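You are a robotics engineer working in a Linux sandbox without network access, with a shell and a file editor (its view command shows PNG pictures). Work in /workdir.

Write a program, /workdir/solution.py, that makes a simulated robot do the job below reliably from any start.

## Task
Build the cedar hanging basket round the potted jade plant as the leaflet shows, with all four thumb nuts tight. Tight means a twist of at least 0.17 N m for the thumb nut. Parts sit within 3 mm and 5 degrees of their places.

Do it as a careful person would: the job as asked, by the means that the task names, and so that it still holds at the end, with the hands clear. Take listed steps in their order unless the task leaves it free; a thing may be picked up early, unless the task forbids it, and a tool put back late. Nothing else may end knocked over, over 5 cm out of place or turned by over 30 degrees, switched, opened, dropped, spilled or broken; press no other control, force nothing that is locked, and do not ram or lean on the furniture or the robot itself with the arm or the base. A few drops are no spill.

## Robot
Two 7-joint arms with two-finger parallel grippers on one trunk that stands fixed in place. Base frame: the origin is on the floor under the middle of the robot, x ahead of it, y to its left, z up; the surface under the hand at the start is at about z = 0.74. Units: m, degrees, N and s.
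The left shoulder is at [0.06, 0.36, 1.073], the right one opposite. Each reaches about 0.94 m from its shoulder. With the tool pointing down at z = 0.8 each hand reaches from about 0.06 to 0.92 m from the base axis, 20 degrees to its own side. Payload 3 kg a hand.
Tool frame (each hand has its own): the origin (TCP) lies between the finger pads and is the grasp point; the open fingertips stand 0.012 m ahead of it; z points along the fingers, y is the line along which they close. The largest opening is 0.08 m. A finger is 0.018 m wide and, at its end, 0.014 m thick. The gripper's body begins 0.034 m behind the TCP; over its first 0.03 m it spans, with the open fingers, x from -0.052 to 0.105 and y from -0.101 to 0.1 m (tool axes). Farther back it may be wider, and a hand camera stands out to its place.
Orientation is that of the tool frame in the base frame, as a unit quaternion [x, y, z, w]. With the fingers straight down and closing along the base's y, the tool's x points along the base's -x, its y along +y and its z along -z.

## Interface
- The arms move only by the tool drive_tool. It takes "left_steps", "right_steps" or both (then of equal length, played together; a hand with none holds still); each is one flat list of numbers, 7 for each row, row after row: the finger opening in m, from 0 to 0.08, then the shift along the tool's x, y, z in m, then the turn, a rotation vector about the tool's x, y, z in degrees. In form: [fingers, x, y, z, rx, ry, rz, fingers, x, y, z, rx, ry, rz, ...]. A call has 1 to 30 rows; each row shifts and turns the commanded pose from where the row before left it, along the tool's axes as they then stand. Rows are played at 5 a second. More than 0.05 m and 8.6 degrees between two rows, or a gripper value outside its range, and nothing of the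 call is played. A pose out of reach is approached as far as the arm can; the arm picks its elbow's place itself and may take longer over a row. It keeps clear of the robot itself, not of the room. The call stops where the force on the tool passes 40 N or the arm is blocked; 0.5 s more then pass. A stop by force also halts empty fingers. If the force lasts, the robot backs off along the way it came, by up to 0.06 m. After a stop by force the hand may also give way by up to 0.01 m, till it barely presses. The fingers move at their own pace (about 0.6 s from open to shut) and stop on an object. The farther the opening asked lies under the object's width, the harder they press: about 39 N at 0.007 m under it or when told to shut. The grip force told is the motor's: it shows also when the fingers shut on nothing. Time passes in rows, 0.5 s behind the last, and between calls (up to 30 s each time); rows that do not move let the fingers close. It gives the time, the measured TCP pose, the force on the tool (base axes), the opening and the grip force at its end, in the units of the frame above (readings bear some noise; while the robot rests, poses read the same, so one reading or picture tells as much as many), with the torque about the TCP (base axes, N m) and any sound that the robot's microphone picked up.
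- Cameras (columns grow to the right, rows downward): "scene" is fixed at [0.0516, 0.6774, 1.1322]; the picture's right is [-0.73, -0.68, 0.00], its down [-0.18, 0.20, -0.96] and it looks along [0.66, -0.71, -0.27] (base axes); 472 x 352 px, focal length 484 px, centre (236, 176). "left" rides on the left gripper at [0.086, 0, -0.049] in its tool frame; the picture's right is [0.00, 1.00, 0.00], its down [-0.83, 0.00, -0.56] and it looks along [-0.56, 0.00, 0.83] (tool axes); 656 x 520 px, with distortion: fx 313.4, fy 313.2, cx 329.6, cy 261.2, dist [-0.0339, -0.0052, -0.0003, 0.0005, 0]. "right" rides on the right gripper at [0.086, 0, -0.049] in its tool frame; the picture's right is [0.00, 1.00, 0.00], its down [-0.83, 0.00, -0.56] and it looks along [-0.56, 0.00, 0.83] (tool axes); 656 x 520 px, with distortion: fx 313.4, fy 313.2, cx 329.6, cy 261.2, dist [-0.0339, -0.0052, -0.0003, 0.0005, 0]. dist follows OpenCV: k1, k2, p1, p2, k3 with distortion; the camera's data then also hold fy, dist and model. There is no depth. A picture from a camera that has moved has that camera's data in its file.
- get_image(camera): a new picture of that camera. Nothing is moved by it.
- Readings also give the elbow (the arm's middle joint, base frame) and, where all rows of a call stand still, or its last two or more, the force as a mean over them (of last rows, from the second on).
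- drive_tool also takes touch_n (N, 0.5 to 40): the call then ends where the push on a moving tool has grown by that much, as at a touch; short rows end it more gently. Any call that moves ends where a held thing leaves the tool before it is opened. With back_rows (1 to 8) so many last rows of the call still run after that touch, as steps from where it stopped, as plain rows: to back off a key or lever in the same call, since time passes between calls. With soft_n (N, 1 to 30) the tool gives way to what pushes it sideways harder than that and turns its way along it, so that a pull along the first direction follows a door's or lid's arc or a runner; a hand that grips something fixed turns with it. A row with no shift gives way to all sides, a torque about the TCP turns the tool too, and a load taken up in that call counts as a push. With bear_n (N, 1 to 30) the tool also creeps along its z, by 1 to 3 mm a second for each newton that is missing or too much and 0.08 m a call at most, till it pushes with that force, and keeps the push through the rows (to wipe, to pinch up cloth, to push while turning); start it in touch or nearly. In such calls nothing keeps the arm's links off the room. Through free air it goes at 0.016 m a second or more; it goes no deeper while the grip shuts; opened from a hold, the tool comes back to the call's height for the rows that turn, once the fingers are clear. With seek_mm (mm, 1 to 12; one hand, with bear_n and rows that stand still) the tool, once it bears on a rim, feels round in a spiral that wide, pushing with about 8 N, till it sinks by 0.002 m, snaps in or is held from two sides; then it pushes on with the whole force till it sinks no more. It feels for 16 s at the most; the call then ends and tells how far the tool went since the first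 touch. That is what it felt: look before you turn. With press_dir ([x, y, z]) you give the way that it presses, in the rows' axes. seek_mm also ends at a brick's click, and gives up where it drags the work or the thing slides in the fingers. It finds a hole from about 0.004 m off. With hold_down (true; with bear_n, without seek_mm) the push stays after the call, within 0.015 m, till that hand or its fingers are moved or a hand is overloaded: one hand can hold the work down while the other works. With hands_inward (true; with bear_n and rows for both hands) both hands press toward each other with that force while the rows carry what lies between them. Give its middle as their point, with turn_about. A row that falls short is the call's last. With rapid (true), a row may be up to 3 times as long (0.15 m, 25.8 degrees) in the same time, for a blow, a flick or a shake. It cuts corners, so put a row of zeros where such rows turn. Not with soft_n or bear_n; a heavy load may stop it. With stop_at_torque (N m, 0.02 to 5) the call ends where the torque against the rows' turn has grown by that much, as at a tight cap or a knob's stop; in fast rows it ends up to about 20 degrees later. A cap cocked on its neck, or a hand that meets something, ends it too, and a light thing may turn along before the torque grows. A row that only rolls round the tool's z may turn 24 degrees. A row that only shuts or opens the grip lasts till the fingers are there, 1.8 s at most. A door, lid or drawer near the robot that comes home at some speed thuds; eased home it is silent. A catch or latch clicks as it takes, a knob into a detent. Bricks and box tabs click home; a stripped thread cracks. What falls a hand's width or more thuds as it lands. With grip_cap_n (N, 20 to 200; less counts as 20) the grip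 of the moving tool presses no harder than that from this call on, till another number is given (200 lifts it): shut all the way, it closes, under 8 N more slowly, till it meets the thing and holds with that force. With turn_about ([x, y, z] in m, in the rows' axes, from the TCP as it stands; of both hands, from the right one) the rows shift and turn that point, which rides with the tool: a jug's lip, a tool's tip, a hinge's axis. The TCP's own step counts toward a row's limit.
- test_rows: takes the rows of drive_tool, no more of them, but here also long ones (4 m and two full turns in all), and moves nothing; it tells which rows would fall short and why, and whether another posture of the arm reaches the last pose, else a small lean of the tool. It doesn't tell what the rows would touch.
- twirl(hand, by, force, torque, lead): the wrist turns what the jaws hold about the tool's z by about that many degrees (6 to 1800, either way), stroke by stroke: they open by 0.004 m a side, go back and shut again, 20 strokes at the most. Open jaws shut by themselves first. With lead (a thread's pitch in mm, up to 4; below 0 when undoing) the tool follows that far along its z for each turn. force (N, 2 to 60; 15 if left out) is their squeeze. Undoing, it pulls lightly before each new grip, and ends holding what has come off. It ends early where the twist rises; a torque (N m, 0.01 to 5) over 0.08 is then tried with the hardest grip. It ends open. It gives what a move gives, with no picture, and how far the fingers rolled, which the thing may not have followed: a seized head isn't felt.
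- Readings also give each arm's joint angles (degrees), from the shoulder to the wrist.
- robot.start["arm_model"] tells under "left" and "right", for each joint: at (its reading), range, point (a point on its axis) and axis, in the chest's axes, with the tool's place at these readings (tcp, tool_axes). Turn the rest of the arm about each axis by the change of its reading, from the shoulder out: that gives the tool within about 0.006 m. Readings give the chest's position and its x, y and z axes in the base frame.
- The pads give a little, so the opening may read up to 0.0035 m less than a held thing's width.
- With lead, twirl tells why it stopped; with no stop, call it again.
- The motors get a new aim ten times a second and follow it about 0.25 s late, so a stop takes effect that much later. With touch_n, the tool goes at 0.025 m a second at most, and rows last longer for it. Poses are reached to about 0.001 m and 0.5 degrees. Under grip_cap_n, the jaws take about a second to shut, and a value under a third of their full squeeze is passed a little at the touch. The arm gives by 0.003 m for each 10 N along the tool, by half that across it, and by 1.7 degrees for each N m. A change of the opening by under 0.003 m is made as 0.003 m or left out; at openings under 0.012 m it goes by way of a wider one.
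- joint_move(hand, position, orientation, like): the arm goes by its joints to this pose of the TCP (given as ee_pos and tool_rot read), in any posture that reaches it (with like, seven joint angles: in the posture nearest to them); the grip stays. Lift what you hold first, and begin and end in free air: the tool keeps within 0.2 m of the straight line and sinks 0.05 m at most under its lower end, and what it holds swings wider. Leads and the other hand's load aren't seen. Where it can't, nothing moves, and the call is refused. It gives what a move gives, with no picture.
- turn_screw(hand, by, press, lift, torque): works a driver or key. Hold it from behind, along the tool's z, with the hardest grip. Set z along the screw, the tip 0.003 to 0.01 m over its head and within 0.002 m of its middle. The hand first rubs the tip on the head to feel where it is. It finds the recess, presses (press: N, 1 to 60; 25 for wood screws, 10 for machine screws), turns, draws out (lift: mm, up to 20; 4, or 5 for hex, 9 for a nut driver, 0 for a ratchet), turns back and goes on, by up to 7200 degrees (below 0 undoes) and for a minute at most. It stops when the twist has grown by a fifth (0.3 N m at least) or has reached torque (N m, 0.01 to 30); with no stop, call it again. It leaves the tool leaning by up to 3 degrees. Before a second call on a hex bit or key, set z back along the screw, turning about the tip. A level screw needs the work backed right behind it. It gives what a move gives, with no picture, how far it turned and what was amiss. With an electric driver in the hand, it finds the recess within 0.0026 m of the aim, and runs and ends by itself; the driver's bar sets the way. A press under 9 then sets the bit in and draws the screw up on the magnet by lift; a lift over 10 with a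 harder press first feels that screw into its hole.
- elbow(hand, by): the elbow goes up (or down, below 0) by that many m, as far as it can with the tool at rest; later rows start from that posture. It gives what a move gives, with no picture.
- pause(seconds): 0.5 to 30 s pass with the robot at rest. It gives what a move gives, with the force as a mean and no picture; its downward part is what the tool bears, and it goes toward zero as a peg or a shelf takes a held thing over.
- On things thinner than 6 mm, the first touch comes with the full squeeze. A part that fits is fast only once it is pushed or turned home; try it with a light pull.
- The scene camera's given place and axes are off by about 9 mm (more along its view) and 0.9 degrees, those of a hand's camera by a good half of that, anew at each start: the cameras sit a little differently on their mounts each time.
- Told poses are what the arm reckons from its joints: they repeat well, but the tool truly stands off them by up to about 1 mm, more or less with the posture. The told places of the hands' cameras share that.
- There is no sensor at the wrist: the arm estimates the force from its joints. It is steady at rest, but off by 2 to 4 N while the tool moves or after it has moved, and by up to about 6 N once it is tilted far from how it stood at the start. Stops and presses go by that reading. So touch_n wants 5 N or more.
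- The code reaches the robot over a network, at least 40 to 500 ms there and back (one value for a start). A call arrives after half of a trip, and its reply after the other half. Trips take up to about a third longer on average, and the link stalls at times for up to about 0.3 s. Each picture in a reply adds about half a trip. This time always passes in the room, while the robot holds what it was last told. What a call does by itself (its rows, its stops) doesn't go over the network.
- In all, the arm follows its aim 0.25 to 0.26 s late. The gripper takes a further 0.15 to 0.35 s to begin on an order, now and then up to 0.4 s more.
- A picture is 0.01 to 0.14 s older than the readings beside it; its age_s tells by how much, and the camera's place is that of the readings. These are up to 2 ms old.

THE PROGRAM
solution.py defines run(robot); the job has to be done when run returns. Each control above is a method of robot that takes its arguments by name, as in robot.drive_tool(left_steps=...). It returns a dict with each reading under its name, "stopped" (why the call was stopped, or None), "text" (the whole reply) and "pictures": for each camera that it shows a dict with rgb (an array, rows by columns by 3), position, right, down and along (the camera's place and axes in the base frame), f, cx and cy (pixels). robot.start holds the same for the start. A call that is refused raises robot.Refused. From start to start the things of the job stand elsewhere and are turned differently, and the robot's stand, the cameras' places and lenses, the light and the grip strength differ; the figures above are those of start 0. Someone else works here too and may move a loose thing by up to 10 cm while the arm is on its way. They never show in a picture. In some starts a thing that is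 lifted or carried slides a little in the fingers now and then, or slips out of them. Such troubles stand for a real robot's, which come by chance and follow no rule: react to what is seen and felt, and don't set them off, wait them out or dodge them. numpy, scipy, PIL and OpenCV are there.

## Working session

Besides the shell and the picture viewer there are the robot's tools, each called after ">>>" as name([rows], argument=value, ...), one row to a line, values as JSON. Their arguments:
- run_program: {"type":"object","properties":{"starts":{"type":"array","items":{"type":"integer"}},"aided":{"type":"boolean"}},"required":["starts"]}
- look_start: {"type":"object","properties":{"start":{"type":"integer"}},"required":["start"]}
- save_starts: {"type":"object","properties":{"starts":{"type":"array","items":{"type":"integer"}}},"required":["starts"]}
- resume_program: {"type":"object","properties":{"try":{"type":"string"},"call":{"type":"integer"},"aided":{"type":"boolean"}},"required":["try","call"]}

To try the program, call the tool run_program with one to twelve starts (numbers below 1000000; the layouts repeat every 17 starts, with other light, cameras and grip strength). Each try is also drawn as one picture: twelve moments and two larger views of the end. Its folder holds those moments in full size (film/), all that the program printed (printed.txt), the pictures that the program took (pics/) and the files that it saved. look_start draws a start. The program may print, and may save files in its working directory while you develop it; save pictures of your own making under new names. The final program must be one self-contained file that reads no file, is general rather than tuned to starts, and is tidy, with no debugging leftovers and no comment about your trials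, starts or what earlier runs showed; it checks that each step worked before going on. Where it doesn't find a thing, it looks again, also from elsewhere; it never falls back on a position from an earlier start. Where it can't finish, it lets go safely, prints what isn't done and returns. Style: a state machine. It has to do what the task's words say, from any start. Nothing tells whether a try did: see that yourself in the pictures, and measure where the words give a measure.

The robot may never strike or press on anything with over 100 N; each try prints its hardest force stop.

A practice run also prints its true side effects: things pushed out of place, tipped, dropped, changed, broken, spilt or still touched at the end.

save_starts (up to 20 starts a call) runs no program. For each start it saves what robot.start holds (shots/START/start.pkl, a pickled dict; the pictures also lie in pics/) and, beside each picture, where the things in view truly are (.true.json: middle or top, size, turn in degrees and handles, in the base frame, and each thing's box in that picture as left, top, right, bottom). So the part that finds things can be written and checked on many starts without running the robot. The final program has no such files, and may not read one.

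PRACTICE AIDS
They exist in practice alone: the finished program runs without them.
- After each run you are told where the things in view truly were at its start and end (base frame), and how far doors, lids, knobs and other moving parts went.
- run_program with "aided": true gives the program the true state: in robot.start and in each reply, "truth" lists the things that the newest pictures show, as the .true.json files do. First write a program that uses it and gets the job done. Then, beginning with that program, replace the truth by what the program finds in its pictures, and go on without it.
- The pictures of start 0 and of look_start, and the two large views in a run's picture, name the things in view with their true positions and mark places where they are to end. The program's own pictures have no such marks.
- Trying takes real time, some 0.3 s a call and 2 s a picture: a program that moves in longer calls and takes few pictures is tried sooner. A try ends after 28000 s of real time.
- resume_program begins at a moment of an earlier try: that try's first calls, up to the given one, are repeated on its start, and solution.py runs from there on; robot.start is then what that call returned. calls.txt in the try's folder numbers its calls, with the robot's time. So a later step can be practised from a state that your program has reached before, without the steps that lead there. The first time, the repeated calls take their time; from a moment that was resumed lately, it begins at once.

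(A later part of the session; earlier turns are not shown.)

```bash
cd /workdir; cat src/18_find.py; cat src/16_fit.py
```

```text
# ---------------------------------------------------------------- finding things in a set of views

CELL = 0.0025
NEAREST = 0.35                        # nothing is put down nearer to the robot than this
LEAFLET_LEAN = 0.45                   # the leaflet leans back by at least this much for each metre of height
GRID = np.stack(np.meshgrid(np.arange(0.24, 1.06, CELL), np.arange(-0.72, 0.56, CELL), indexing="ij"), -1)


def stencil(shape, axes, heights=(-1, 1), growth=0.0):
    """A grid mask of what a turned shape fills between two heights, round its origin."""
    half = int((np.abs(shape.cloud[:, :2]).max() * 1.5 + growth) / CELL) + 2
    mask = np.zeros((2 * half + 1,) * 2, np.uint8)
    for part in shape.solids:
        points = part.surface() @ axes.T
        points = points[(points[:, 2] >= heights[0]) & (points[:, 2] <= heights[1])]
        if len(points):
            cv2.fillConvexPoly(mask, cv2.convexHull(np.rint(points[:, 1::-1] / CELL + half).astype(np.int32)), 1)
    return grown(mask, growth)


def grown(mask, by):
    size = 2 * int(round(abs(by) / CELL)) + 1
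    operation = cv2.dilate if by > 0 else cv2.erode
    return operation(mask.astype(np.uint8), cv2.getStructuringElement(cv2.MORPH_ELLIPSE, (size, size))) > 0


def footprint(things, growth):
    mask = np.zeros(GRID.shape[:2], np.uint8)
    for thing in things:
        cells = np.rint((thing.cloud[:, :2] - GRID[0, 0]) / CELL).astype(np.int32)
        cv2.fillConvexPoly(mask, cv2.convexHull(cells[:, ::-1].copy()), 1)
    return grown(mask, growth)


def is_new(part, scene):
    """Whether a part is not just one of its kind, or a rail, over again."""
    own = footprint([part], 0)
    scene = scene + [Thing(SLAT, thing.pose @ rail) for thing in scene if thing.shape is FLOOR for rail in RAILS]
    like = [other for other in scene if other.shape is part.shape and abs(other.pose.p[2] - part.pose.p[2]) < 0.015]
    return all((own & footprint([other], 0)).sum() < 0.4 * own.sum() for other in like)


def is_free(shape, pose, scene):
    """Whether a pose keeps a part off the place that the basket takes up."""
    floors = [thing.pose for thing in scene if thing.shape is FLOOR]
    return all(np.abs((floor.inverse() @ pose)(shape.cloud)[:, :2]).max(1).min() > 0.085 for floor in floors)


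def lacking(shape, things):
    return KIT[shape] - sum(thing.shape is shape for thing in things)


def leaf_yaw(offsets, weights):
    """The plant's yaw, from how green it is at some offsets from its trunk: the leaves spread along its y axis."""
    return np.degrees(np.angle((weights * (offsets[..., 0] + 1j * offsets[..., 1]) ** 2).sum())) / 2 - 90


Trial = namedtuple("Trial", "share pose")


class Finder:
    """Lays the views over each other on level planes, and finds the things where they agree."""

    def __init__(self, views, level):
        self.views, self.level = views, level

    def counts(self, height, *names):
        """For each cell of a plane, how many views show each of these materials there."""
        points = np.dstack([GRID[::2, ::2], np.full(GRID[::2, ::2].shape[:2], self.level + height)])
        fine = np.indices(GRID.shape[:2], np.float32)[::-1] / 2
        sums = np.zeros((len(names),) + GRID.shape[:2], np.float32)
        for view in self.views:
            near = np.linalg.norm(points - view.camera.p, axis=2, keepdims=True) < 0.62
            coarse = np.dstack([view.project(points), near]).astype(np.float32)
            pixels = cv2.remap(coarse, *fine, cv2.INTER_LINEAR, borderMode=cv2.BORDER_REPLICATE)
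            shown = view.sample("open", pixels) * pixels[..., 2]
            sums += [shown * view.sample(name, pixels) for name in names]
        return sums

    def evidence(self, height, name):
        """Near one where views see the material and none sees the table."""
        hits, misses = self.counts(height, name, "table")
        return hits / (hits + 3 * misses + 0.7)

    def candidates(self, layers, shape, yaws, least, apart, count):
        """Level poses at which the shape's slices, each given as (map, heights), fit best."""
        best, best_yaw = np.full(GRID.shape[:2], -1.0, np.float32), np.zeros(GRID.shape[:2])
        for yaw in yaws:
            score = 0
            for values, heights in layers:
                inside = stencil(shape, spin("z", yaw), heights)
                border = grown(inside, 0.0075) & ~grown(inside, 0.0025)
                kernel = inside / inside.sum() - 0.6 * border / border.sum()
                score = score + cv2.filter2D(values, -1, kernel.astype(np.float32)) / len(layers)
            best_yaw[score > best] = yaw
            best = np.maximum(best, score)
        poses = []
        while len(poses) < count and best.max() > least:
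            cell = np.unravel_index(best.argmax(), best.shape)
            poses.append(flat_pose(*GRID[cell], self.level - shape.low[2], best_yaw[cell]))
            best[np.linalg.norm(GRID - GRID[cell], axis=2) < apart] = -1
        return poses

    def tried(self, thing, pose, scene, give=ON_TABLE):
        """How well a thing fits from this pose on, and the pose that it comes to."""
        before, thing.pose = thing.pose, pose
        share, count = fit(thing, best_views(thing, self.views), scene, give, (0.008, 0.004, 0.002), riders=thing.slats(scene))
        fitted, thing.pose = thing.pose, before
        return Trial(share if count > 12 else 0.0, fitted)

    def place(self, thing, poses, scene, least):
        """Gives a thing the best pose that fits from these on. False if none does."""
        best = max([self.tried(thing, pose, scene) for pose in poses] + [Trial(0.0, None)], key=lambda trial: trial.share)
        if best.share > least:
            thing.pose = best.pose
        return best.share > least

    def recognise(self, part, scene, least=0.5):
        """Fits a loose part where it is thought to be; if it fits poorly there, in the other ways that it might lie."""
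        best = self.tried(part, part.pose, scene, ON_TABLE if abs(part.cloud[:, 2].min() - self.level) < 0.003 else ANYHOW)
        if best.share < 0.88:
            ways = ways_to_lie(part.shape, part.pose, self.level)
            others = [self.tried(part, pose, scene) for pose in ways if is_free(part.shape, pose, scene)]
            best = max([best] + others, key=lambda trial: trial.share + 0.08 * (trial is best) + 0.04 * (trial.pose.tilt < 1))
        if best.share < 0.75 and part.shape is not NUT:
            leaning = self.tried(part, best.pose, scene, ANYHOW)
            best = leaning if leaning.share > best.share + 0.15 else best
        if best.share > least:
            part.pose = best.pose
        return best.share > least

    def floor(self, floor, scene):
        """Finds the floor, with the slats that are on it, anywhere on the table."""
        slats = [Block("wood", slat.place.p, np.abs(slat.place.R) @ (SLAT.high - SLAT.low)) for slat in floor.slats(scene)]
        top = max([RAIL_TOP] + [slat.middle[2] + SLAT_SIDE / 2 for slat in slats])
        layers = [(self.evidence(top - 0.002, "wood"), (top - 0.012, top + 0.001)),
                  (self.evidence(top - 0.024, "wood"), (top - 0.032, top - 0.012))]
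        poses = self.candidates(layers, Shape("stack", FLOOR.solids + slats), np.arange(0, 180, 4.0), 0.1, 0.04, 3)
        yaw = floor.pose.yaw
        poses = [flat_pose(*pose.p, yaw + wrap(pose.yaw + turn - yaw, 180)) for pose in poses for turn in (0, 90)]
        return self.place(floor, poses, scene, 0.5)

    def plants(self, scene):
        layers = [(self.evidence(z, "green"), (z - 0.012, z + 0.012)) for z in (0.025, 0.055)]
        plant = Thing(PLANT, Pose(UP))
        if self.place(plant, self.candidates(layers, PLANT, [0.0], 0.15, 0.04, 4), scene, 0.45):
            yield plant

    def turn_by_leaves(self, plant):
        """The pot is round, so only the leaves tell the plant's yaw."""
        top = plant.pose(0.13 * UP)
        offsets = GRID - top[:2]
        weight = sum(self.evidence(top[2] + z - self.level, "green") ** 4 for z in (-0.015, 0, 0.015))
        yaw = leaf_yaw(offsets, weight * (np.linalg.norm(offsets, axis=2) < 0.06))
        plant.pose = plant.pose @ flat_pose(0, 0, 0, wrap(yaw - plant.pose.yaw, 180))

    def hangers(self, scene):
        layers = []
        for z in (0.002, 0.025, 0.05):
            hits, seen = self.counts(z, "wire", "open")
            layers.append((hits / (seen + 1.5), (z - 0.006, z + 0.006)))
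        hanger = Thing(HANGER, Pose(UP))
        if self.place(hanger, self.candidates(layers, HANGER, np.arange(0, 90, 2.0), 0.01, 0.02, 5), scene, 0.45):
            turned = [hanger.pose @ flat_pose(0, 0, 0, yaw) for yaw in (0, 90)]
            loop = np.array([part.a for part in HANGER.solids if part.material == "loop"])
            hanger.pose = max(turned, key=lambda pose: sum(view.at("wire", pose(loop)).sum() for view in self.views))
            yield hanger

    def several(self, shape, evidence, yaws, scene):
        for pose in self.candidates([(evidence, (-1, 1))], shape, yaws, 0.2, 0.012, 6 * KIT[shape]):
            part = Thing(shape, pose)
            if is_new(part, scene) and self.recognise(part, scene, 0.6) and is_new(part, scene):
                yield part

    def slats(self, scene):
        wood = self.evidence(SLAT_SIDE - 0.001, "wood") * ~footprint([t for t in scene if t.shape is FLOOR], 0.004)
        yield from self.several(SLAT, wood, np.arange(0, 180, 2.0), scene)

    def nuts(self, scene):
        yield from self.several(NUT, self.evidence(0.012, "brass"), [0.0], scene)

    def ridges(self, centre, scene, count=8):
        """Poses near a point at which the top of a slat, level or sloping, would best explain wood above all that is known."""
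        step, reach, half = 2 * CELL, 40, 20
        corner = np.rint((centre[:2] - GRID[0, 0]) / step).astype(int) - reach - half
        origin = np.r_[GRID[0, 0] + corner * step, self.level + 0.02 - half * step]
        volume = np.zeros((2 * (reach + half),) * 2 + (2 * half + 24,), np.float32)
        for k in range(half, volume.shape[2] - 8):
            warm, seen = self.counts(origin[2] + k * step - self.level, "warm", "open")
            plane = np.pad(cv2.blur(warm / (seen + 0.5), (3, 3))[::2, ::2], len(volume))
            volume[..., k] = plane[corner[0] + len(volume):, corner[1] + len(volume):][:len(volume), :len(volume)]
        known = np.zeros(volume.shape, bool)
        cells = np.rint((np.vstack([thing.cloud for thing in scene]) - origin) / step).astype(int)
        known[tuple(cells[np.all((cells >= 0) & (cells < volume.shape), 1)].T)] = True
        layers = [np.where(ndimage.binary_dilation(known), 0, volume), -0.4 * volume]
        found = []
        for yaw, slope in product(range(0, 180, 4), range(-48, 49, 6)):
            axes = spin("z", yaw) @ spin("y", slope)
            cells = [(layers[side != 0], half + np.rint(axes @ (along, side, 0) / step).astype(int))
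                     for along in np.linspace(-0.092, 0.092, 11) for side in (-0.017, 0, 0.017)]
            score = sum(layer[i:i + 2 * reach, j:j + 2 * reach, k:k + 24] for layer, (i, j, k) in cells)
            top = origin + step * (half + np.array(np.unravel_index(score.argmax(), score.shape)))
            found.append(Trial(score.max(), Pose(top - SLAT_SIDE / 2 * axes[:, 2], axes)))
        poses = []
        for _, pose in sorted(found, key=lambda trial: -trial.share):
            apart = all(pose.gap(other)[0] > 0.015 or abs(pose.R[:, 0] @ other.R[:, 0]) < 0.975 for other in poses)
            if apart and len(poses) < count:
                poses.append(pose)
        return poses

    def perches(self, lost, scene):
        """Poses in which a part that is not on the table may have come to rest."""
        if lost.shape is SLAT:
            return [pose @ rolled(roll) for pose in self.ridges(lost.pose.p, scene) for roll in range(-30, 121, 30)]
        if lost.shape is NUT:
            return [pose.raised(z) for z in (BOARD_TOP, SLAT_SIDE, RAIL_TOP, STACK_TOP - SLAT_SIDE, STACK_TOP, STACK_TOP + 0.009)
                    for pose in self.candidates([(self.evidence(z + 0.012, "brass"), (-1, 1))], NUT, [0.0], 0.3, 0.012, 5)]
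        seat = scene[0].pose @ SEATS[lost.shape][0]
        poses = [Pose(at_height(place, seat.p[2]) + shift, seat.R) for place in (seat.p, lost.pose.p)
                 for shift in product((0, -0.012, 0.012), (0, -0.012, 0.012), (0.003, 0.013))]
        if lost.shape is HANGER:
            wood, seen = self.counts(STACK_TOP + KNOB.middle[2], "wood", "open")
            knobs = self.candidates([(wood / (seen + 1.5), (-1, 1))], KNOB, [0.0], 0.2, 0.03, 2)
            poses += [flat_pose(*knob.p[:2], seat.p[2], lost.pose.yaw + turn) for knob in knobs for turn in range(-40, 41, 10)]
        return poses

    def perched(self, lost, scene):
        """A lost part that lies or leans on something, if the views show one."""
        trials = [Trial(0.0, pose) for pose in self.perches(lost, scene)]
        for keep in (6, 3, 1):
            trials = [self.tried(Thing(lost.shape, pose), pose, scene, ANYHOW) for _, pose in trials]
            trials = [trial for trial in trials if is_new(Thing(lost.shape, trial.pose), scene)]
            trials = sorted(trials, key=lambda trial: -trial.share)[:keep]
        return [Thing(lost.shape, pose) for share, pose in trials
                if share > 0.55 and pose(lost.shape.cloud)[:, 2].min() > self.level - 0.004]

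    def kit(self, known):
        """All parts that the views show. Those known from before are first looked for where they were."""
        floor = next((thing for thing in known if thing.shape is FLOOR), Thing(FLOOR, Pose(UP)))
        if not (known and self.place(floor, [floor.pose], known, 0.5) or self.floor(floor, known)):
            return []
        things = [floor] + [thing for thing in known if thing.base is floor]
        for part in known:
            if part.loose and self.recognise(part, known) and is_new(part, things):
                things.append(part)
        for shape, search in ((PLANT, self.plants), (HANGER, self.hangers), (SLAT, self.slats), (NUT, self.nuts)):
            for part in islice(search(things), lacking(shape, things)):
                things.append(part)
        for part in known:
            if part not in things and lacking(part.shape, things):
                things += self.perched(part, things)
        for part in things:
            if part.shape is PLANT and part.loose:
                self.turn_by_leaves(part)
        return things

    def surroundings(self, things):
        """The cells of the table that are free for the job, and points on the walls of all that is not part of it."""
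        table, white, seen = self.counts(0.0, "table", "white", "open")
        own = footprint(things, 0.008)
        leaflet = grown(grown(grown((white > 0.45 * seen + 0.2) & ~own, -0.0075), 0.0575), -0.05)
        other = grown(grown((table < 0.25 * seen + 0.3) & ~own & ~grown(leaflet, 0.03), -0.015), 0.015)
        for z in (0.1, 0.15, 0.2, 0.25):
            green, seen = self.counts(z, "green", "open")
            leaves = (green > 0.75 * seen) & (seen > 2.5) & ~footprint([t for t in things if t.shape is PLANT], 0.05)
            other |= grown(grown(leaves, -0.005), 0.005)
        points = []
        for mask, lean in ((leaflet, LEAFLET_LEAN), (other, 0.0)):
            wall = GRID[::3, ::3][(mask & ~grown(mask, -0.0075) & (GRID[..., 0] > NEAREST))[::3, ::3]]
            points += [np.c_[wall + (lean * z, 0), np.full(len(wall), self.level + z)] for z in np.arange(0.005, 0.28, 0.01)]
        return ~leaflet & ~other & (GRID[..., 0] > NEAREST), np.vstack(points)


# ---------------------------------------------------------------- fitting shapes to pictures

# How far a pose may give in a fit: m along and degrees about the base's axes.
ON_TABLE = (0.01, 0.01, 0, 0, 0, 6.0)
STANDING = (0.01, 0.01, 0.001, 0, 0, 6.0)
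KNOWN = (0.003, 0.003, 0.001, 0, 0, 1.5)
SEATED = (0.002, 0.002, 0.002, 2.0, 2.0, 2.0)
ANYHOW = (0.01, 0.01, 0.01, 8.0, 8.0, 8.0)


def first_hits(eye, rays, things):
    """For each ray (of unit length) the depth and the material (its first word) of the first thing that it meets."""
    depth, material = np.full(len(rays), np.inf), np.full(len(rays), "", "U8")
    for thing in things:
        offset = thing.middle - eye
        near = np.flatnonzero(offset @ offset - (rays @ offset) ** 2 < thing.shape.radius ** 2)
        if len(near):
            own_eye, own_rays = thing.pose.inverse()(eye), rays[near] @ thing.pose.R + 1e-12
            for part in thing.shape.solids:
                hit = part.depth(own_eye, own_rays)
                closer = hit < depth[near]
                depth[near[closer]], material[near[closer]] = hit[closer], part.material.split()[0]
    return depth, material


class Edges:
    """The outline of a thing where a view can show it, and how far off it the picture's own edges lie."""

    def __init__(self, thing, view, scene, reach, material, pivot):
        eye, pose = view.camera.p, thing.pose
        on_end = thing.shape is SLAT and abs(pose.R[2, 0]) > 0.9      # then the light shines through its holes
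        parts = [part for part in (thing.shape.solids if on_end else thing.shape.marks) if material in (None, part.material)]
        outlines = [part.outline(pose.inverse()(eye)) for part in parts]
        points, along, outward = (np.vstack(column) @ pose.R.T for column in zip(*outlines))
        points = points + pose.p
        material = np.repeat([part.material for part in parts], [len(outline[0]) for outline in outlines])
        pixels = view.project(points)
        slopes = (view.project(points + 1e-4 * np.eye(3)[:, None]) - pixels) / 1e-4
        normals = unit(np.einsum("ni,inj->nj", along, slopes))[:, ::-1] * [1, -1]
        normals *= np.where(np.einsum("ni,inj,nj->n", outward, slopes, normals) < 0, -1, 1)[:, None]
        distance = np.linalg.norm(points - eye, axis=1)
        light = np.where(np.isin(material, ("wood", "brass")), view.sample("red", (pixels - 2.5 * normals)[None])[0] / 110, 1)
        keep = np.flatnonzero((view.sample("open", pixels[None])[0] > 0.99) & (light > 0.28))
        beside = pixels[keep] + np.where(np.isin(material[keep], ("hole", "soil")), 0, 2.0)[:, None] * normals[keep]
        depth, behind = first_hits(eye, unit(view.rays(beside)), [thing] + view.held + [t for t in scene if t is not thing])
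        keep = keep[(depth > distance[keep] - 0.002) & (behind != material[keep])]
        self.material, self.pixels, self.normals = material[keep], pixels[keep], normals[keep]
        self.scale = view.focal[0] / distance[keep]
        slope = np.einsum("inj,nj->ni", slopes[:, keep], self.normals)
        self.jacobian = np.hstack([slope, np.cross(points[keep] - pivot, slope)])
        self.shift = np.full(len(keep), np.nan)
        for name in np.unique(self.material):
            rows = self.material == name
            spans, (chart, least) = np.clip(reach * self.scale[rows], 2.0, 30.0), CONTRASTS[name]
            least = least * np.clip(light[keep][rows], 0.45, 1)[:, None]
            self.shift[rows] = strongest_step(view, chart, least, self.pixels[rows], self.normals[rows], spans)


def strongest_step(view, name, least, pixels, normals, spans):
    """How far along each normal (pixels) a map steps down by at least `least`; NaN where it doesn't."""
    steps = np.arange(-np.ceil(spans.max()) - 2, np.ceil(spans.max()) + 2.1, 0.5)
    line = pixels[:, None] + steps[:, None] * normals[:, None]
    drop = ndimage.correlate1d(view.sample(name, line) / least, [0.25, 0.4, 0.35, 0, -0.35, -0.4, -0.25], 1)
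    shown = ndimage.minimum_filter1d(view.sample("open", line), 7, 1) > 0.99
    peak = shown & (drop > 1) & (drop >= ndimage.maximum_filter1d(drop, 3, 1)) & (np.abs(steps) <= spans[:, None])
    worth = np.where(peak, drop * np.exp(-(steps / spans[:, None]) ** 2), 0)
    best = np.clip(worth.argmax(1), 1, len(steps) - 2)
    before, top, after = (drop[np.arange(len(best)), best + k] for k in (-1, 0, 1))
    fine = 0.25 * (before - after) / np.minimum(before - 2 * top + after, -1e-6)
    return np.where(peak.any(1), steps[best] + fine, np.nan)


def fit(thing, views, scene=(), give=ON_TABLE, reaches=(0.006, 0.003, 0.0015), material=None, frame=None, riders=()):
    """Moves a thing's pose till its outline lies on the edges in the views; it gives along and about `frame`.

    Returns the share of the visible outline that found an edge, and the number of visible outline points.
    """
    frame = frame or Pose(thing.pose.p)
    give = np.kron(np.eye(2), frame.R) * np.r_[give[:3], np.radians(give[3:])]
    give[:3] += np.cross(give[3:].T, thing.pose.p - frame.p).T
    moved, share, count = np.zeros(6), 0.0, 0
    for reach in reaches:
        edges = [Edges(part, view, scene, reach, material, thing.pose.p) for view in views for part in (thing, *riders)]
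        shift, scale = (np.concatenate([getattr(e, name) for e in edges] + [[]]) for name in ("shift", "scale"))
        found, count = np.isfinite(shift), len(shift)
        if found.sum() < 6:
            return 0.0, count
        jacobian = np.vstack([e.jacobian for e in edges])[found] @ give
        shift, scale = shift[found], scale[found]
        step = np.zeros(6)
        for slack in np.geomspace(0.6, 0.15, 6):
            weight = 1 / (1 + ((jacobian @ step - shift) / np.maximum(0.6, slack * reach * scale)) ** 2)
            step = np.linalg.solve(jacobian.T * weight @ jacobian + np.eye(6), jacobian.T * weight @ shift - moved)
        thing.pose, moved = thing.pose.nudged(give @ step), moved + step
        share = np.sum(np.abs(jacobian @ step - shift) < np.maximum(1.2, 0.001 * scale)) / count
    return share, count


def best_views(thing, views, count=6):
    """The views that show most of a thing, and largest."""
    def worth(view):
        points = thing.pose(thing.shape.cloud[::max(1, len(thing.shape.cloud) // 60)])
        return view.at("open", points).mean() ** 2 / np.linalg.norm(view.camera.p - thing.middle)
    return [view for view in sorted(views, key=worth, reverse=True)[:count] if worth(view) > 0.1]
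```

```bash
cd /workdir; cat src/15_view.py; cat /tmp/tall.py; cat /tmp/t1.py; cat src/x_drop.py
```

```text
# ---------------------------------------------------------------- cameras

BLENDS = {"red": (1, 0, 0), "blue": (0, 0, 1), "warm": (1, 0, -1), "lush": (-1.3, 1, 0)}


def camera_axes(picture):
    return Rotation.from_matrix(np.stack([picture["right"], picture["down"], picture["along"]], 1)).as_matrix()


class Lens:
    """What stays the same for a hand's camera: its mount in the tool frame and its colour cast."""

    def __init__(self, picture, tool):
        self.mount = tool.inverse() @ Pose(picture["position"], camera_axes(picture))
        self.told_axes = self.mount.R
        self.balance = np.ones(3, np.float32)

    def balance_on(self, views):
        """Takes the commonest colour, that of the table, for grey."""
        pixels = np.vstack([view.rgb[20:340:6, 20:-20:6].reshape(-1, 3) for view in views]) + 4.0
        tints = np.log(pixels / pixels[:, 1:2])
        tint = np.median(tints, 0)
        for _ in range(4):
            tint = np.median(tints[np.abs(tints - tint).max(1) < 0.06], 0)
        self.balance = np.exp(-tint).astype(np.float32)


class View:
    """A picture of a hand's camera, with projection and maps of the materials in it."""

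    def __init__(self, picture, tool, opening, lens):
        self.rgb = np.asarray(picture["rgb"])
        self.lens, self.opening, self.told = lens, opening, tool
        self.axes = camera_axes(picture)
        self.focal = np.array([picture["f"], picture.get("fy", picture["f"])], float)
        self.centre = np.array([picture["cx"], picture["cy"]], float) - 0.5
        self.dist = np.array(picture.get("dist", np.zeros(5)), float)
        self.size = np.array(self.rgb.shape[1::-1])
        self.maps, self.held = {}, []

    @property
    def tool(self):
        return Pose(self.told.p, self.axes @ self.lens.told_axes.T)

    @property
    def camera(self):
        return self.tool @ self.lens.mount

    def distort(self, x, y):
        k1, k2, p1, p2, k3 = self.dist
        r = x * x + y * y
        gain = 1 + r * (k1 + r * (k2 + r * k3))
        return x * gain + 2 * p1 * x * y + p2 * (r + 2 * x * x), y * gain + p1 * (r + 2 * y * y) + 2 * p2 * x * y

    def project(self, points):
        camera = self.camera
        q = (np.asarray(points) - camera.p) @ camera.R
        depth = np.maximum(q[..., 2], 1e-4)
        x, y = self.distort(np.clip(q[..., 0] / depth, -1.4, 1.4), np.clip(q[..., 1] / depth, -1.4, 1.4))
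        return np.stack([x, y], -1) * self.focal + self.centre

    def rays(self, pixels):
        wanted = (np.asarray(pixels, float) - self.centre) / self.focal
        flat = wanted.copy()
        for _ in range(6):
            flat += wanted - np.stack(self.distort(flat[..., 0], flat[..., 1]), -1)
        return np.concatenate([flat, np.ones_like(flat[..., :1])], -1) @ self.camera.R.T

    def on_plane(self, pixels, z):
        rays, eye = self.rays(pixels), self.camera.p
        return eye + rays * (z - eye[2]) / np.minimum(rays[..., 2:], -1e-6)

    def sample(self, name, pixels):
        """A map's values at pixel places (an array of rows by columns by 2); zero outside the picture."""
        pixels = np.asarray(pixels, np.float32)
        if not pixels.size:
            return pixels[..., 0]
        return cv2.remap(self.map(name), pixels[..., 0], pixels[..., 1], cv2.INTER_LINEAR)

    def at(self, name, points):
        return self.sample(name, self.project(points)[None])[0]

    def map(self, name):
        if name not in self.maps:
            self.maps[name] = np.ascontiguousarray(self.compute(name), np.float32)
        return self.maps[name]

    def compute(self, name):
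        if name == "open":
            return self.unhidden()
        colour = self.rgb * self.lens.balance
        if name in BLENDS:
            return colour @ np.float32(BLENDS[name])
        if name == "gold":
            return (colour[..., 1] - colour[..., 2]) / (1 + colour[..., 1] / 300)
        red, green, blue = np.moveaxis(cv2.GaussianBlur(colour, (0, 0), 0.8) + 4, -1, 0)
        ruddy, yellow = np.log(red / green), np.log(green / blue)
        if name == "wood":
            return (ruddy > 0.13) & (yellow > 0.03) & (yellow < 0.22 + 0.9 * ruddy) & (red > 30)
        if name == "brass":
            return (yellow > 0.3 + 0.9 * np.maximum(ruddy, 0)) & (ruddy > -0.12) & (red > 40)
        if name == "green":
            return (ruddy < -0.16) & (yellow > 0.08)
        grey = (np.abs(ruddy) < 0.09) & (np.abs(yellow - 0.01) < 0.11)
        level = np.median(green[grey & (self.map("open") > 0)]) if grey.mean() > 0.02 else 120.0
        if name == "table":
            return grey & (green > 0.5 * level) & (green < 1.45 * level)
        if name == "white":
            return (np.abs(ruddy) < 0.14) & (np.abs(yellow) < 0.25) & (green > min(1.3 * level, 225))
        if name == "wire":
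            return np.clip(cv2.medianBlur(np.clip(red, 0, 255).astype(np.uint8), 21) / red - 1, 0, 0.6) * (ruddy < 0.15)
        raise ValueError(name)

    def unhidden(self):
        """One where the hand's own fingers and body are not in the way."""
        mask = np.zeros(self.rgb.shape[:2], np.uint8)
        mask[3:-3, 3:-3] = 1
        for low, high in finger_boxes(self.opening) + [((-0.02, -0.1, -0.045), (0.02, 0.1, -0.032))]:
            corners = self.tool(box_surface(np.array(low) - 0.001, np.array(high) + 0.001, 0.01))
            cv2.fillConvexPoly(mask, cv2.convexHull(self.project(corners).astype(np.int32)), 0)
        return mask


def finger_boxes(opening):
    """Boxes (low and high corner, tool frame) round both fingers."""
    boxes = []
    for inner, outer, top, bottom, half in ((0.0, 0.0145, -0.006, 0.012, 0.009), (0.0, 0.02, -0.014, -0.006, 0.0095),
                                            (0.009, 0.027, -0.034, -0.014, 0.0105)):
        inner, outer = inner + opening / 2, outer + opening / 2
        boxes += [((-half, inner, top), (half, outer, bottom)), ((-half, -outer, top), (half, -inner, bottom))]
    return boxes
import sys; sys.path.insert(0,'/workdir')
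from devw import *
import glob, re, time
CASES={'2045':('037_start2045','plant'),'3000':('040_start3000','hanger'),'3001':('040_start3001','plant'),'3002':('040_start3002','plant'),'3004':('040_start3004','plant'),'3005':('040_start3005','hanger')}
def surveys(run):
    L=open(f'/workdir/runs/{run}/log.txt').read().split('\n'); out=[]; cur=None
    for l in L:
        if 'STATE survey' in l: cur=(int(l.split()[-1]),[])
        elif 'STATE' in l: cur=None
        elif cur and re.search(r'look \d+',l): cur[1].append(int(l.split()[2]))
        elif cur and 'not found' in l: out.append(cur)
    return out
if __name__=='__main__':
    for k,(run,sh) in CASES.items():
        S=surveys(run); print(k,[(c,v[0],v[-1]) for c,v in S])
        for n in S[0][1]:
            d=pickle.load(open(f'/workdir/runs/{run}/v{n:03d}.pkl','rb'))
            T=[t for t in d['truth'] or [] if sh in t['name']]
            if T: print('   ',{a:b for a,b in T[0].items() if a not in('box',)}); break
def case(k, which=0):
    run, sh = CASES[k]; call, ns = surveys(run)[which]
    views = load_run(f'/workdir/runs/{run}', ns); W = restore(f'/workdir/runs/{run}/s{call:04d}.pkl')
    lost = next(t for t in W.things if t.shape.name == sh)
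    T = [t for v in views for t in v.truth or [] if sh in t['name']]
    return views, W, lost, (T[0] if T else None)
import sys; sys.path.insert(0,'/tmp')
from tall import *
views,W,lost,T=case('3000')
scene=[t for t in W.things if t is not lost]
print(lost.pose.p, lost.pose.yaw, [v.camera.p[2].round(2) for v in views])
F=Finder(views,W.level)
h=Thing(HANGER,flat_pose(0.547,-0.065,0.847,86))
print(F.tried(h,h.pose,scene,ANYHOW).share, F.tried(h,h.pose,scene,ON_TABLE).share)
r=sorted([F.tried(Thing(HANGER,p),p,scene,ANYHOW) for p in F.perches(lost,scene)],key=lambda t:-t.share)
for t in r[:4]: print(t.share,t.pose.p,t.pose.yaw,t.pose.tilt)
mont([overlay(h,v,scene) for v in best_views(h,views)],3,'/workdir/v/m.png',1.0)


# development only: forces drops, skips the tightening
_RNG = []; _DUE = [None]
DROP_P = {"slat": 0.22, "nut": 0.35, "plant": 0.6, "hanger": 0.6}
_take = Hands.take
def _take2(self, move):
    if not _RNG: _RNG.append(np.random.default_rng(int(1e4 * abs(self.world.things[3].pose.p[0])) + _CALLS[0]))
    _DUE[0] = None; _take(self, move)
    if _RNG[0].random() < DROP_P[move.thing.shape.name]:
        _DUE[0] = _CLOCK[0] + _RNG[0].uniform(0.3, 8.0)
Hands.take = _take2
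_getattr = _Counted.__getattr__
def _getattr2(self, name):
    call = _getattr(self, name)
    if name != "drive_tool": return call
    def drive(**k):
        key = next(x for x in k if x.endswith("_steps")); arm = next(a for a in _JOB[0].arms if key.startswith(a.name))
        rows = np.array(k[key]).reshape(-1, 7)
        if not (_DUE[0] and arm.load): return call(**k)
        i = max(0, int((_DUE[0] - _CLOCK[0]) / 0.2))
        if i >= len(rows) or rows[:, 0].max() > 0: return call(**k)
        _DUE[0] = None; rows = rows[:i + 3]; rows[i:, 0] = arm.width + 0.006
        call(**{key: [float(v) for v in rows.ravel()]})
        r = dict(call(**{key: [0.0] * 14})); r["stopped"] = "FORCED drop"
        return r
    return drive
_Counted.__getattr__ = _getattr2
Hands.tighten = lambda self, nut: self.world.tight.append(nut)
MOST_SEARCHES = 2
MOST_TROUBLES = 14
```

```bash
cd /workdir; cat src/20_arm.py src/22_room.py; sed -n 1,124p src/10_core.py
```

```text
# ---------------------------------------------------------------- arms

class Trouble(Exception):
    """A step did not work; the state machine looks again and retries."""


class Surprise(Trouble):
    """A part lies otherwise than was thought; it has been measured, and the step is planned anew."""


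Posture = namedtuple("Posture", "spare elbow bend roll wrist")
ELBOW_BACK = 0.05                     # the elbows stay out of the space behind the robot, which no camera shows


class Chain:
    """Reach and wrist range of one arm, from the model that the robot tells; the other hand rests at `neighbour`."""

    def __init__(self, model, chest, neighbour):
        self.neighbour = neighbour
        points = chest(np.array(model["point"], float))
        axes = unit(np.array(model["axis"], float)) @ chest.R.T
        tool = chest @ Pose(model["tcp"], np.array(model["tool_axes"], float).T)
        self.joints, self.tool = list(zip(points, axes, model["at"])), tool
        self.shoulder = points[1]
        self.upper = np.linalg.norm(points[3] - points[1])
        self.fore = np.linalg.norm(points[5] - points[3])
        self.kink = np.arccos(abs(axes[4] @ unit(points[5] - points[3])))
        wrist = tool.inverse()(points[5])
        self.length, self.crank = -wrist[2], np.linalg.norm(wrist[:2])
        self.sense = np.sign(axes[6] @ tool.R[:, 2])
        self.zero = model["at"][6] + self.sense * bearing(wrist)
        self.bend_range, self.roll_range = np.array(model["range"][5:], float)

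    def forward(self, angles):
        """The tool's pose at these angles of the joints, and how it changes with each of them."""
        frame, lines = Pose(np.zeros(3)), []
        for (point, axis, zero), angle in zip(self.joints, angles):
            lines.append((frame(point), frame.R @ axis))
            turn = rotation(np.radians(angle - zero) * axis)
            frame = frame @ Pose(point - turn @ point, turn)
        tool = frame @ self.tool
        return tool, np.array([np.r_[cross(axis, tool.p - point), axis] for point, axis in lines]).T

    def follow(self, angles, pose):
        """The angles for a pose that differ least from the given ones: that is how the robot picks them."""
        for _ in range(2):
            tool, rates = self.forward(angles)
            angles = angles + np.degrees(np.linalg.pinv(rates) @ tool.twist_to(pose))
        return angles

    def unwound(self, angles):
        """Angles for the same pose of the tool, with the upper arm's roll a step nearer to zero."""
        idle = np.linalg.svd(self.forward(angles)[1])[2][-1]
        return angles - idle * np.clip(angles[2] / idle[2], -25, 25)

    def reach_to(self, wrist):
        """With the elbow up: the distance to the wrist, how far ahead the elbow is, and the forearm's direction."""
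        x, y, z = wrist - self.shoulder
        out, span = math.hypot(x, y), math.hypot(x, y, z)
        dip = math.acos(min((span ** 2 + self.fore ** 2 - self.upper ** 2) / (2 * span * self.fore), 1))
        slope = math.atan2(z, out) - dip - self.kink
        forearm = np.array([x, y, out * math.tan(slope)]) * math.cos(slope) / out
        return span, out - self.fore * math.cos(slope + self.kink), forearm

    def posture(self, pose):
        """Spare reach, how far ahead the elbow is, the last two joints' angles, and the wrist's frame."""
        z = pose.R[:, 2]
        flange = pose.p - self.length * z
        ahead = unit(cross(z, cross(UP, flange - self.shoulder)))
        aside, forearm = cross(z, ahead), self.reach_to(flange - self.crank * ahead)[2]
        bend = math.degrees(math.asin(forearm @ ahead))
        # A sideways lean swings the wrist round.
        outward = unit(max(forearm @ ahead + 0.15, 0.2) * ahead + (forearm @ aside) * aside)
        wrist = flange - self.crank * outward
        span, elbow, forearm = self.reach_to(wrist)
        hinge = cross(z, outward) * np.sign(self.shoulder[1])
        back = unit(forearm @ hinge * hinge - forearm)
        middle = self.roll_range.mean()
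        return Posture(spare=min(self.upper + self.fore - span, span - 0.2), elbow=elbow, bend=bend,
                       roll=middle + wrap(self.zero - self.sense * bearing(-outward @ pose.R) - middle),
                       wrist=Pose(wrist, np.stack([back, cross(hinge, back), hinge], 1)))

    def reaches(self, pose, spare=0.012, play=12.0):
        """Whether the arm takes a pose with ease. A wrist bent back throws the elbow out, so only a far reach may have it."""
        posture = self.posture(pose)
        least_bend = self.bend_range[0] + play if posture.elbow > 0.22 and pose.tilt < 152 else 0.0
        return (min(posture.spare, posture.elbow + ELBOW_BACK) >= spare and posture.bend >= least_bend
                and self.roll_range[0] + play <= posture.roll <= self.roll_range[1] - play
                and all(np.hypot(*(p - self.neighbour)[:2]) > 0.26 + spare for p in (pose.p, posture.wrist.p)))

    def within(self, pose, spare=0.008):
        """The pose itself, or drawn toward the shoulder if it lies too far out."""
        inward = at_height(self.shoulder - pose.p, 0)
        for _ in range(4 * (inward @ inward > 0.25)):
            lack = spare - self.posture(pose).spare
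            if lack <= 0:
                break
            pose = pose.shifted((lack + 0.001) * unit(inward))
        return pose

    def straightened(self, pose):
        """The corners by which a pose is come to and left: one with the fingers straight down if the wrist is bent back."""
        return [self.within(Pose(pose.p, tool_axes(pose.yaw + 180)), 0.015)] if self.posture(pose).bend < 0 else []

    def path(self, a, b, step=0.04, turn=8.0):
        """Poses from a to b: as straight as the reach allows, and turning the way round that the wrist allows."""
        swing = b.R @ a.R.T
        yaw = np.degrees(np.arctan2(swing[1, 0] - swing[0, 1], swing[0, 0] + swing[1, 1]))
        wanted = (wrap(bearing(b.p - self.shoulder) - bearing(a.p - self.shoulder))
                  - self.sense * (self.posture(b).roll - self.posture(a).roll))
        if a.gap(b)[1] > 20:
            yaw = wanted + wrap(yaw - wanted)
        lean = rotvec(spin("z", -yaw) @ swing)
        angle = np.hypot(yaw, np.degrees(np.linalg.norm(lean)))
        n = int(max(1, np.ceil(np.linalg.norm(b.p - a.p) / step), np.ceil(angle / turn)))
        way = [Pose(a.p + (b.p - a.p) * t, spin("z", yaw * t) @ rotation(lean * t) @ a.R) for t in np.arange(1, n) / n]
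        poses = [a]
        for pose in [self.within(pose) for pose in way] + [b]:
            last, parts = poses[-1], int(np.linalg.norm(pose.p - poses[-1].p) / (step + 0.005)) + 1
            poses += [last.nudged(last.twist_to(pose) * (i + 1) / parts) for i in range(parts)]
        return poses[1:]


class Arm:
    """One arm: its readings, its commanded pose, its gripper and its camera."""

    def __init__(self, robot, name):
        self.robot, self.name = robot, name
        self.side = 1.0 if name == "left" else -1.0
        start = robot.start
        chest = Pose(start["chest position"], np.array(start["chest axes"], float).T)
        self.parking = Pose([0.54, 0.5 * self.side, 1.14], DOWN)
        self.chain = Chain(start["arm_model"][name], chest, self.parking.p * (1, -1, 1))
        self.read(start)
        self.aim = self.pose
        self.opening = min(self.width, OPEN)
        self.lens = Lens(start["pictures"][name], self.pose)
        self.load = None

    def read(self, reply):
        own = self.name + "_"
        self.pose = Pose(reply[own + "ee_pos"], Rotation.from_quat(reply[own + "tool_rot"]).as_matrix())
        self.torque = np.array(reply[own + "torque"], float)
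        self.width = reply[own + "grip_width"]
        self.angles = np.array(reply[own + "joint angles"], float)
        self.stopped = reply["stopped"]

    def play(self, script, **options):
        """Plays a row for each pose or new opening of the fingers. Returns False if the robot stopped on the way."""
        for first in range(0, len(script), 30):
            rows, last = [], self.aim
            for entry in script[first:first + 30]:
                pose, self.opening = (entry, self.opening) if isinstance(entry, Pose) else (last, entry)
                step = last.inverse() @ pose
                shift, turn = np.round(step.p, 4), np.round(np.degrees(rotvec(step.R)), 2)
                rows += [self.opening, *shift, *turn]
                last = last @ Pose(shift, rotation(np.radians(turn)))
            self.read(self.robot.drive_tool(**{self.name + "_steps": [float(v) for v in rows]}, **options))
            self.aim = self.pose if self.stopped else last
            if self.stopped:
                return False
        return True

    def way(self, goals, step=0.04, turn=8.0):
        """Poses straight from goal to goal, with a still one at each corner."""
        poses = []
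        for last, goal in zip((self.aim,) + goals, goals):
            if last.gap(goal)[0] > 1e-4 or last.gap(goal)[1] > 0.02:
                poses += poses[-1:] + self.chain.path(last, goal, step, turn)
        return poses

    def move(self, *goals, step=0.04, turn=8.0, rest=0, **options):
        return self.play(self.way(goals, step, turn) + [goals[-1]] * rest, **options)

    def go(self, *goals, **options):
        """Moves through free air and comes to rest."""
        self.move(*goals, rest=3, **options)
        self.arrive(goals[-1])

    def arrive(self, goal):
        if self.stopped:
            raise Trouble("the %s hand was stopped: %s" % (self.name, self.stopped))
        self.aim = self.pose
        if self.pose.gap(goal)[0] > 0.012:
            raise Trouble("the %s hand fell short" % self.name)

    def unwind(self):
        """The upper arm winds up as the hand moves about, which swings the elbow out.
        This turns it back, unless the forearm winds up instead."""
        for _ in range(4):
            like = self.chain.unwound(self.angles)
            if abs(self.angles[2]) < 10 or abs(like[4]) > max(60, abs(self.angles[4])):
                break
            try:
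                self.read(self.robot.joint_move(hand=self.name, position=self.pose.p.tolist(), like=like.tolist(),
                                                orientation=Rotation.from_matrix(self.pose.R).as_quat().tolist()))
            except self.robot.Refused:
                break
            self.aim = self.pose

    def cruise(self, *goals):
        """Goes a long way, with stops to unwind wherever they are needed."""
        way = self.way(goals)
        while way:
            self.unwind()
            angles, count = self.angles, 0
            while count < len(way) and abs(angles[2] - self.angles[2]) < 15:
                angles, count = self.chain.follow(angles, way[count]), count + 1
            self.play(way[:count] + [way[count - 1]] * 3)
            self.arrive(way[count - 1])
            way = way[count:]

    def jaws(self, opening):
        self.play([opening] * 2)

    def look(self):
        picture = self.robot.get_image(camera=self.name)["pictures"][self.name]
        view = View(picture, self.pose, self.width, self.lens)
        self.pose = view.tool
        return view


# ---------------------------------------------------------------- room for the hand

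class Hull:
    """Boxes (low and high corner), or the upright cylinders in them, that want a margin of free room."""

    def __init__(self, boxes, margin, rounded=False):
        low, high = np.moveaxis(np.array(boxes, float), 1, 0)
        self.middles, self.halves, self.rounded = (low + high) / 2, (high - low) / 2 + margin, rounded
        self.corners = (self.middles + self.halves * (2 * np.array(list(np.ndindex(2, 2, 2)))[:, None] - 1)).reshape(-1, 3)
        self.middle = (self.corners.min(0) + self.corners.max(0)) / 2
        self.radius = np.linalg.norm(self.corners - self.middle, axis=1).max()

    def gaps(self, points):
        offsets = np.abs(np.ascontiguousarray(points.T)[:, None] - self.middles.T[..., None])
        if self.rounded:
            offsets[:2] = np.sqrt(offsets[0] ** 2 + offsets[1] ** 2)
        return (offsets - self.halves.T[..., None]).max(0).min(0)


# In the tool's frame: the gripper's body, the box and the camera on it, and the last two links.
PALM = Hull([((-0.021, -0.102, -0.075), (0.021, 0.102, -0.034)), ((-0.033, -0.102, -0.105), (0.033, 0.102, -0.075)),
             ((-0.053, -0.018, -0.079), (-0.02, 0.018, -0.045)), ((0.02, -0.012, -0.105), (0.05, 0.012, -0.083)),
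             ((0.05, -0.012, -0.095), (0.075, 0.012, -0.07)), ((0.071, -0.016, -0.09), (0.113, 0.016, -0.059)),
             ((0.08, -0.016, -0.06), (0.103, 0.016, -0.05))], 0.003)
FLANGE = Hull([((-0.044, -0.044, -0.265), (0.044, 0.044, -0.105)), ((-0.088, -0.088, -0.155), (0.088, 0.088, -0.113)),
               ((-0.056, -0.056, -0.265), (0.056, 0.056, -0.155))], 0.005, rounded=True)
# In the wrist's frame: x toward the elbow, z along the wrist's hinge toward the robot's middle.
WRIST = Hull([((-r, -r, -0.045), (r, r, z)) for r, z in ((0.053, 0.1), (0.046, 0.115), (0.036, 0.125), (0.022, 0.131))],
             0.01, rounded=True)
FOREARM = Hull([((0.02, -0.05, 0.03), (0.12, 0.05, 0.11)), ((0.02, -0.035, 0.11), (0.12, 0.035, 0.13)),
                ((0.12, -0.055, -0.055), (0.22, 0.055, 0.1)),
                ((0.22, -0.06, -0.06), (0.39, 0.06, 0.06))], 0.01)


@lru_cache(64)
def fingers(opening):
    return Hull(finger_boxes(opening), 0.001)


def hand_hulls(tool, opening):
    """The frames and hulls of a hand at a tool pose."""
    return [(tool, fingers(opening)), (tool, PALM), (tool, FLANGE)]


def link_hulls(arm, tool):
    wrist = arm.chain.posture(tool).wrist
    return [(wrist, WRIST), (wrist, FOREARM)]


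def arm_hulls(arm, tool, opening):
    return hand_hulls(tool, opening) + link_hulls(arm, tool)


def approach_hulls(arm, tool, opening):
    """The arm at a tool pose, and the hand on its way down there."""
    return arm_hulls(arm, tool, opening) + [hull for z in (0.02, 0.05) for hull in hand_hulls(tool.raised(z), opening)]


def thing_hull(shape, pose, margin=0.0):
    """A thing's box, with a margin at its sides."""
    return [(pose, Hull([(shape.low - (margin, margin, -0.004), shape.high + (margin, margin, 0))], 0.0))]


class Room:
    """The points of some things and of the fixed surroundings, above a table."""
    SIGHT = 0.03

    def __init__(self, things, fixed, level):
        clouds = [thing.cloud for thing in things] + [fixed]
        self.things, self.level = things, level
        self.points = np.vstack(clouds)
        self.columns, self.squares = self.points.T.copy(), (self.points ** 2).sum(1)
        self.owners = np.repeat(np.arange(len(clouds)), [len(cloud) for cloud in clouds])

    def gaps(self, hulls):
        """The gap from the hulls to each thing, then to the fixed surroundings, then to the table."""
        gaps = np.full(len(self.things) + 2, self.SIGHT)
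        for frame, hull in hulls:
            middle = frame(hull.middle)
            near = np.flatnonzero(self.squares - 2 * middle @ self.columns < (hull.radius + self.SIGHT) ** 2 - middle @ middle)
            if len(near):
                np.minimum.at(gaps, self.owners[near], hull.gaps((self.points[near] - frame.p) @ frame.R))
            gaps[-1] = min(gaps[-1], frame(hull.corners)[:, 2].min() - self.level)
        return gaps

    def clear(self, hulls, margin=0.0):
        gaps = self.gaps(hulls)
        return gaps[:-1].min() > margin and gaps[-1] > 0

    def in_the_way(self, hulls, margin=0.0):
        """The loose things that the hulls meet; None if they meet what can't be moved."""
        gaps = self.gaps(hulls)
        met = [thing for thing, gap in zip(self.things, gaps) if gap <= margin]
        return met if gaps[-2] > margin and gaps[-1] > 0 and all(thing.loose for thing in met) else None
"""Builds the cedar hanging basket round the potted jade plant.

The hands' cameras are calibrated on the holes in the parts, and each part is found by fitting its known form to the
pictures. The basket's floor is drawn within reach of both arms. Then come, in the leaflet's order, three layers of
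slats, the plant, the hanger and the four thumb nuts. `Job` is the state machine, `World` plans and `Hands` act.
After any trouble the hands are freed, everything is looked for anew, and the work goes on from what is found.

Units are m, degrees, N and s; poses are in the robot's base frame unless it says otherwise.
"""
import math
from collections import namedtuple
from enum import Enum
from functools import lru_cache
from itertools import islice, product

import cv2
import numpy as np
from scipy import ndimage
from scipy.optimize import least_squares
from scipy.sparse.csgraph import dijkstra
from scipy.spatial.transform import Rotation

HANDS = ("left", "right")
UP = np.array([0.0, 0.0, 1.0])
DOWN = np.diag([-1.0, 1.0, -1.0])     # tool axes: fingers down, camera on the robot's side
OPEN = 0.08


# ---------------------------------------------------------------- poses

def spin(axis, degrees):
    """Rotation matrix about the x, y or z axis."""
    c, s = np.cos(np.radians(degrees)), np.sin(np.radians(degrees))
    i, j = {"x": (1, 2), "y": (2, 0), "z": (0, 1)}[axis]
    R = np.eye(3)
    R[i, i], R[i, j], R[j, i], R[j, j] = c, -s, s, c
    return R


def rotation(vector):
    return cv2.Rodrigues(np.asarray(vector, float).reshape(3, 1))[0]


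def rotvec(R):
    return Rotation.from_matrix(R).as_rotvec()


def wrap(degrees, period=360.0):
    return (degrees + period / 2) % period - period / 2


def bearing(v):
    return float(np.degrees(np.arctan2(v[1], v[0])))


def heading(degrees):
    return spin("z", degrees)[:, 0]


def unit(v):
    return v / np.sqrt((v * v).sum(-1, keepdims=True) + 1e-24)


def cross(a, b):
    return np.array([a[1] * b[2] - a[2] * b[1], a[2] * b[0] - a[0] * b[2], a[0] * b[1] - a[1] * b[0]])


def at_height(p, z):
    return np.array([p[0], p[1], z])


def tool_axes(yaw, pitch=0.0):
    """Fingers down, the camera on the side opposite to `yaw`; a positive pitch raises the camera."""
    return spin("z", yaw) @ spin("y", pitch) @ DOWN


class Pose:
    """A rigid frame: origin p and axes R."""

    def __init__(self, p, R=None):
        self.p = np.array(p, float)
        self.R = np.eye(3) if R is None else np.array(R, float)

    def __matmul__(self, other):
        return Pose(self.p + self.R @ other.p, self.R @ other.R)

    def __call__(self, points):
        return np.asarray(points) @ self.R.T + self.p

    def inverse(self):
        return Pose(-self.R.T @ self.p, self.R.T)

    def shifted(self, shift):
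        return Pose(self.p + shift, self.R)

    def raised(self, dz):
        return self.shifted(dz * UP)

    def nudged(self, twist):
        """Shifted and turned about its own origin, both along the outer axes."""
        return Pose(self.p + twist[:3], rotation(twist[3:]) @ self.R)

    def twist_to(self, other):
        return np.r_[other.p - self.p, rotvec(other.R @ self.R.T)]

    def gap(self, other):
        twist = self.twist_to(other)
        return np.linalg.norm(twist[:3]), np.degrees(np.linalg.norm(twist[3:]))

    @property
    def yaw(self):
        return bearing(self.R[:, 0])

    @property
    def tilt(self):
        return float(np.degrees(np.arccos(np.clip(self.R[2, 2], -1, 1))))


def rolled(degrees):
    return Pose(np.zeros(3), spin("x", degrees))


def flat_pose(x, y, z, yaw):
    return Pose([x, y, z], spin("z", yaw))
```

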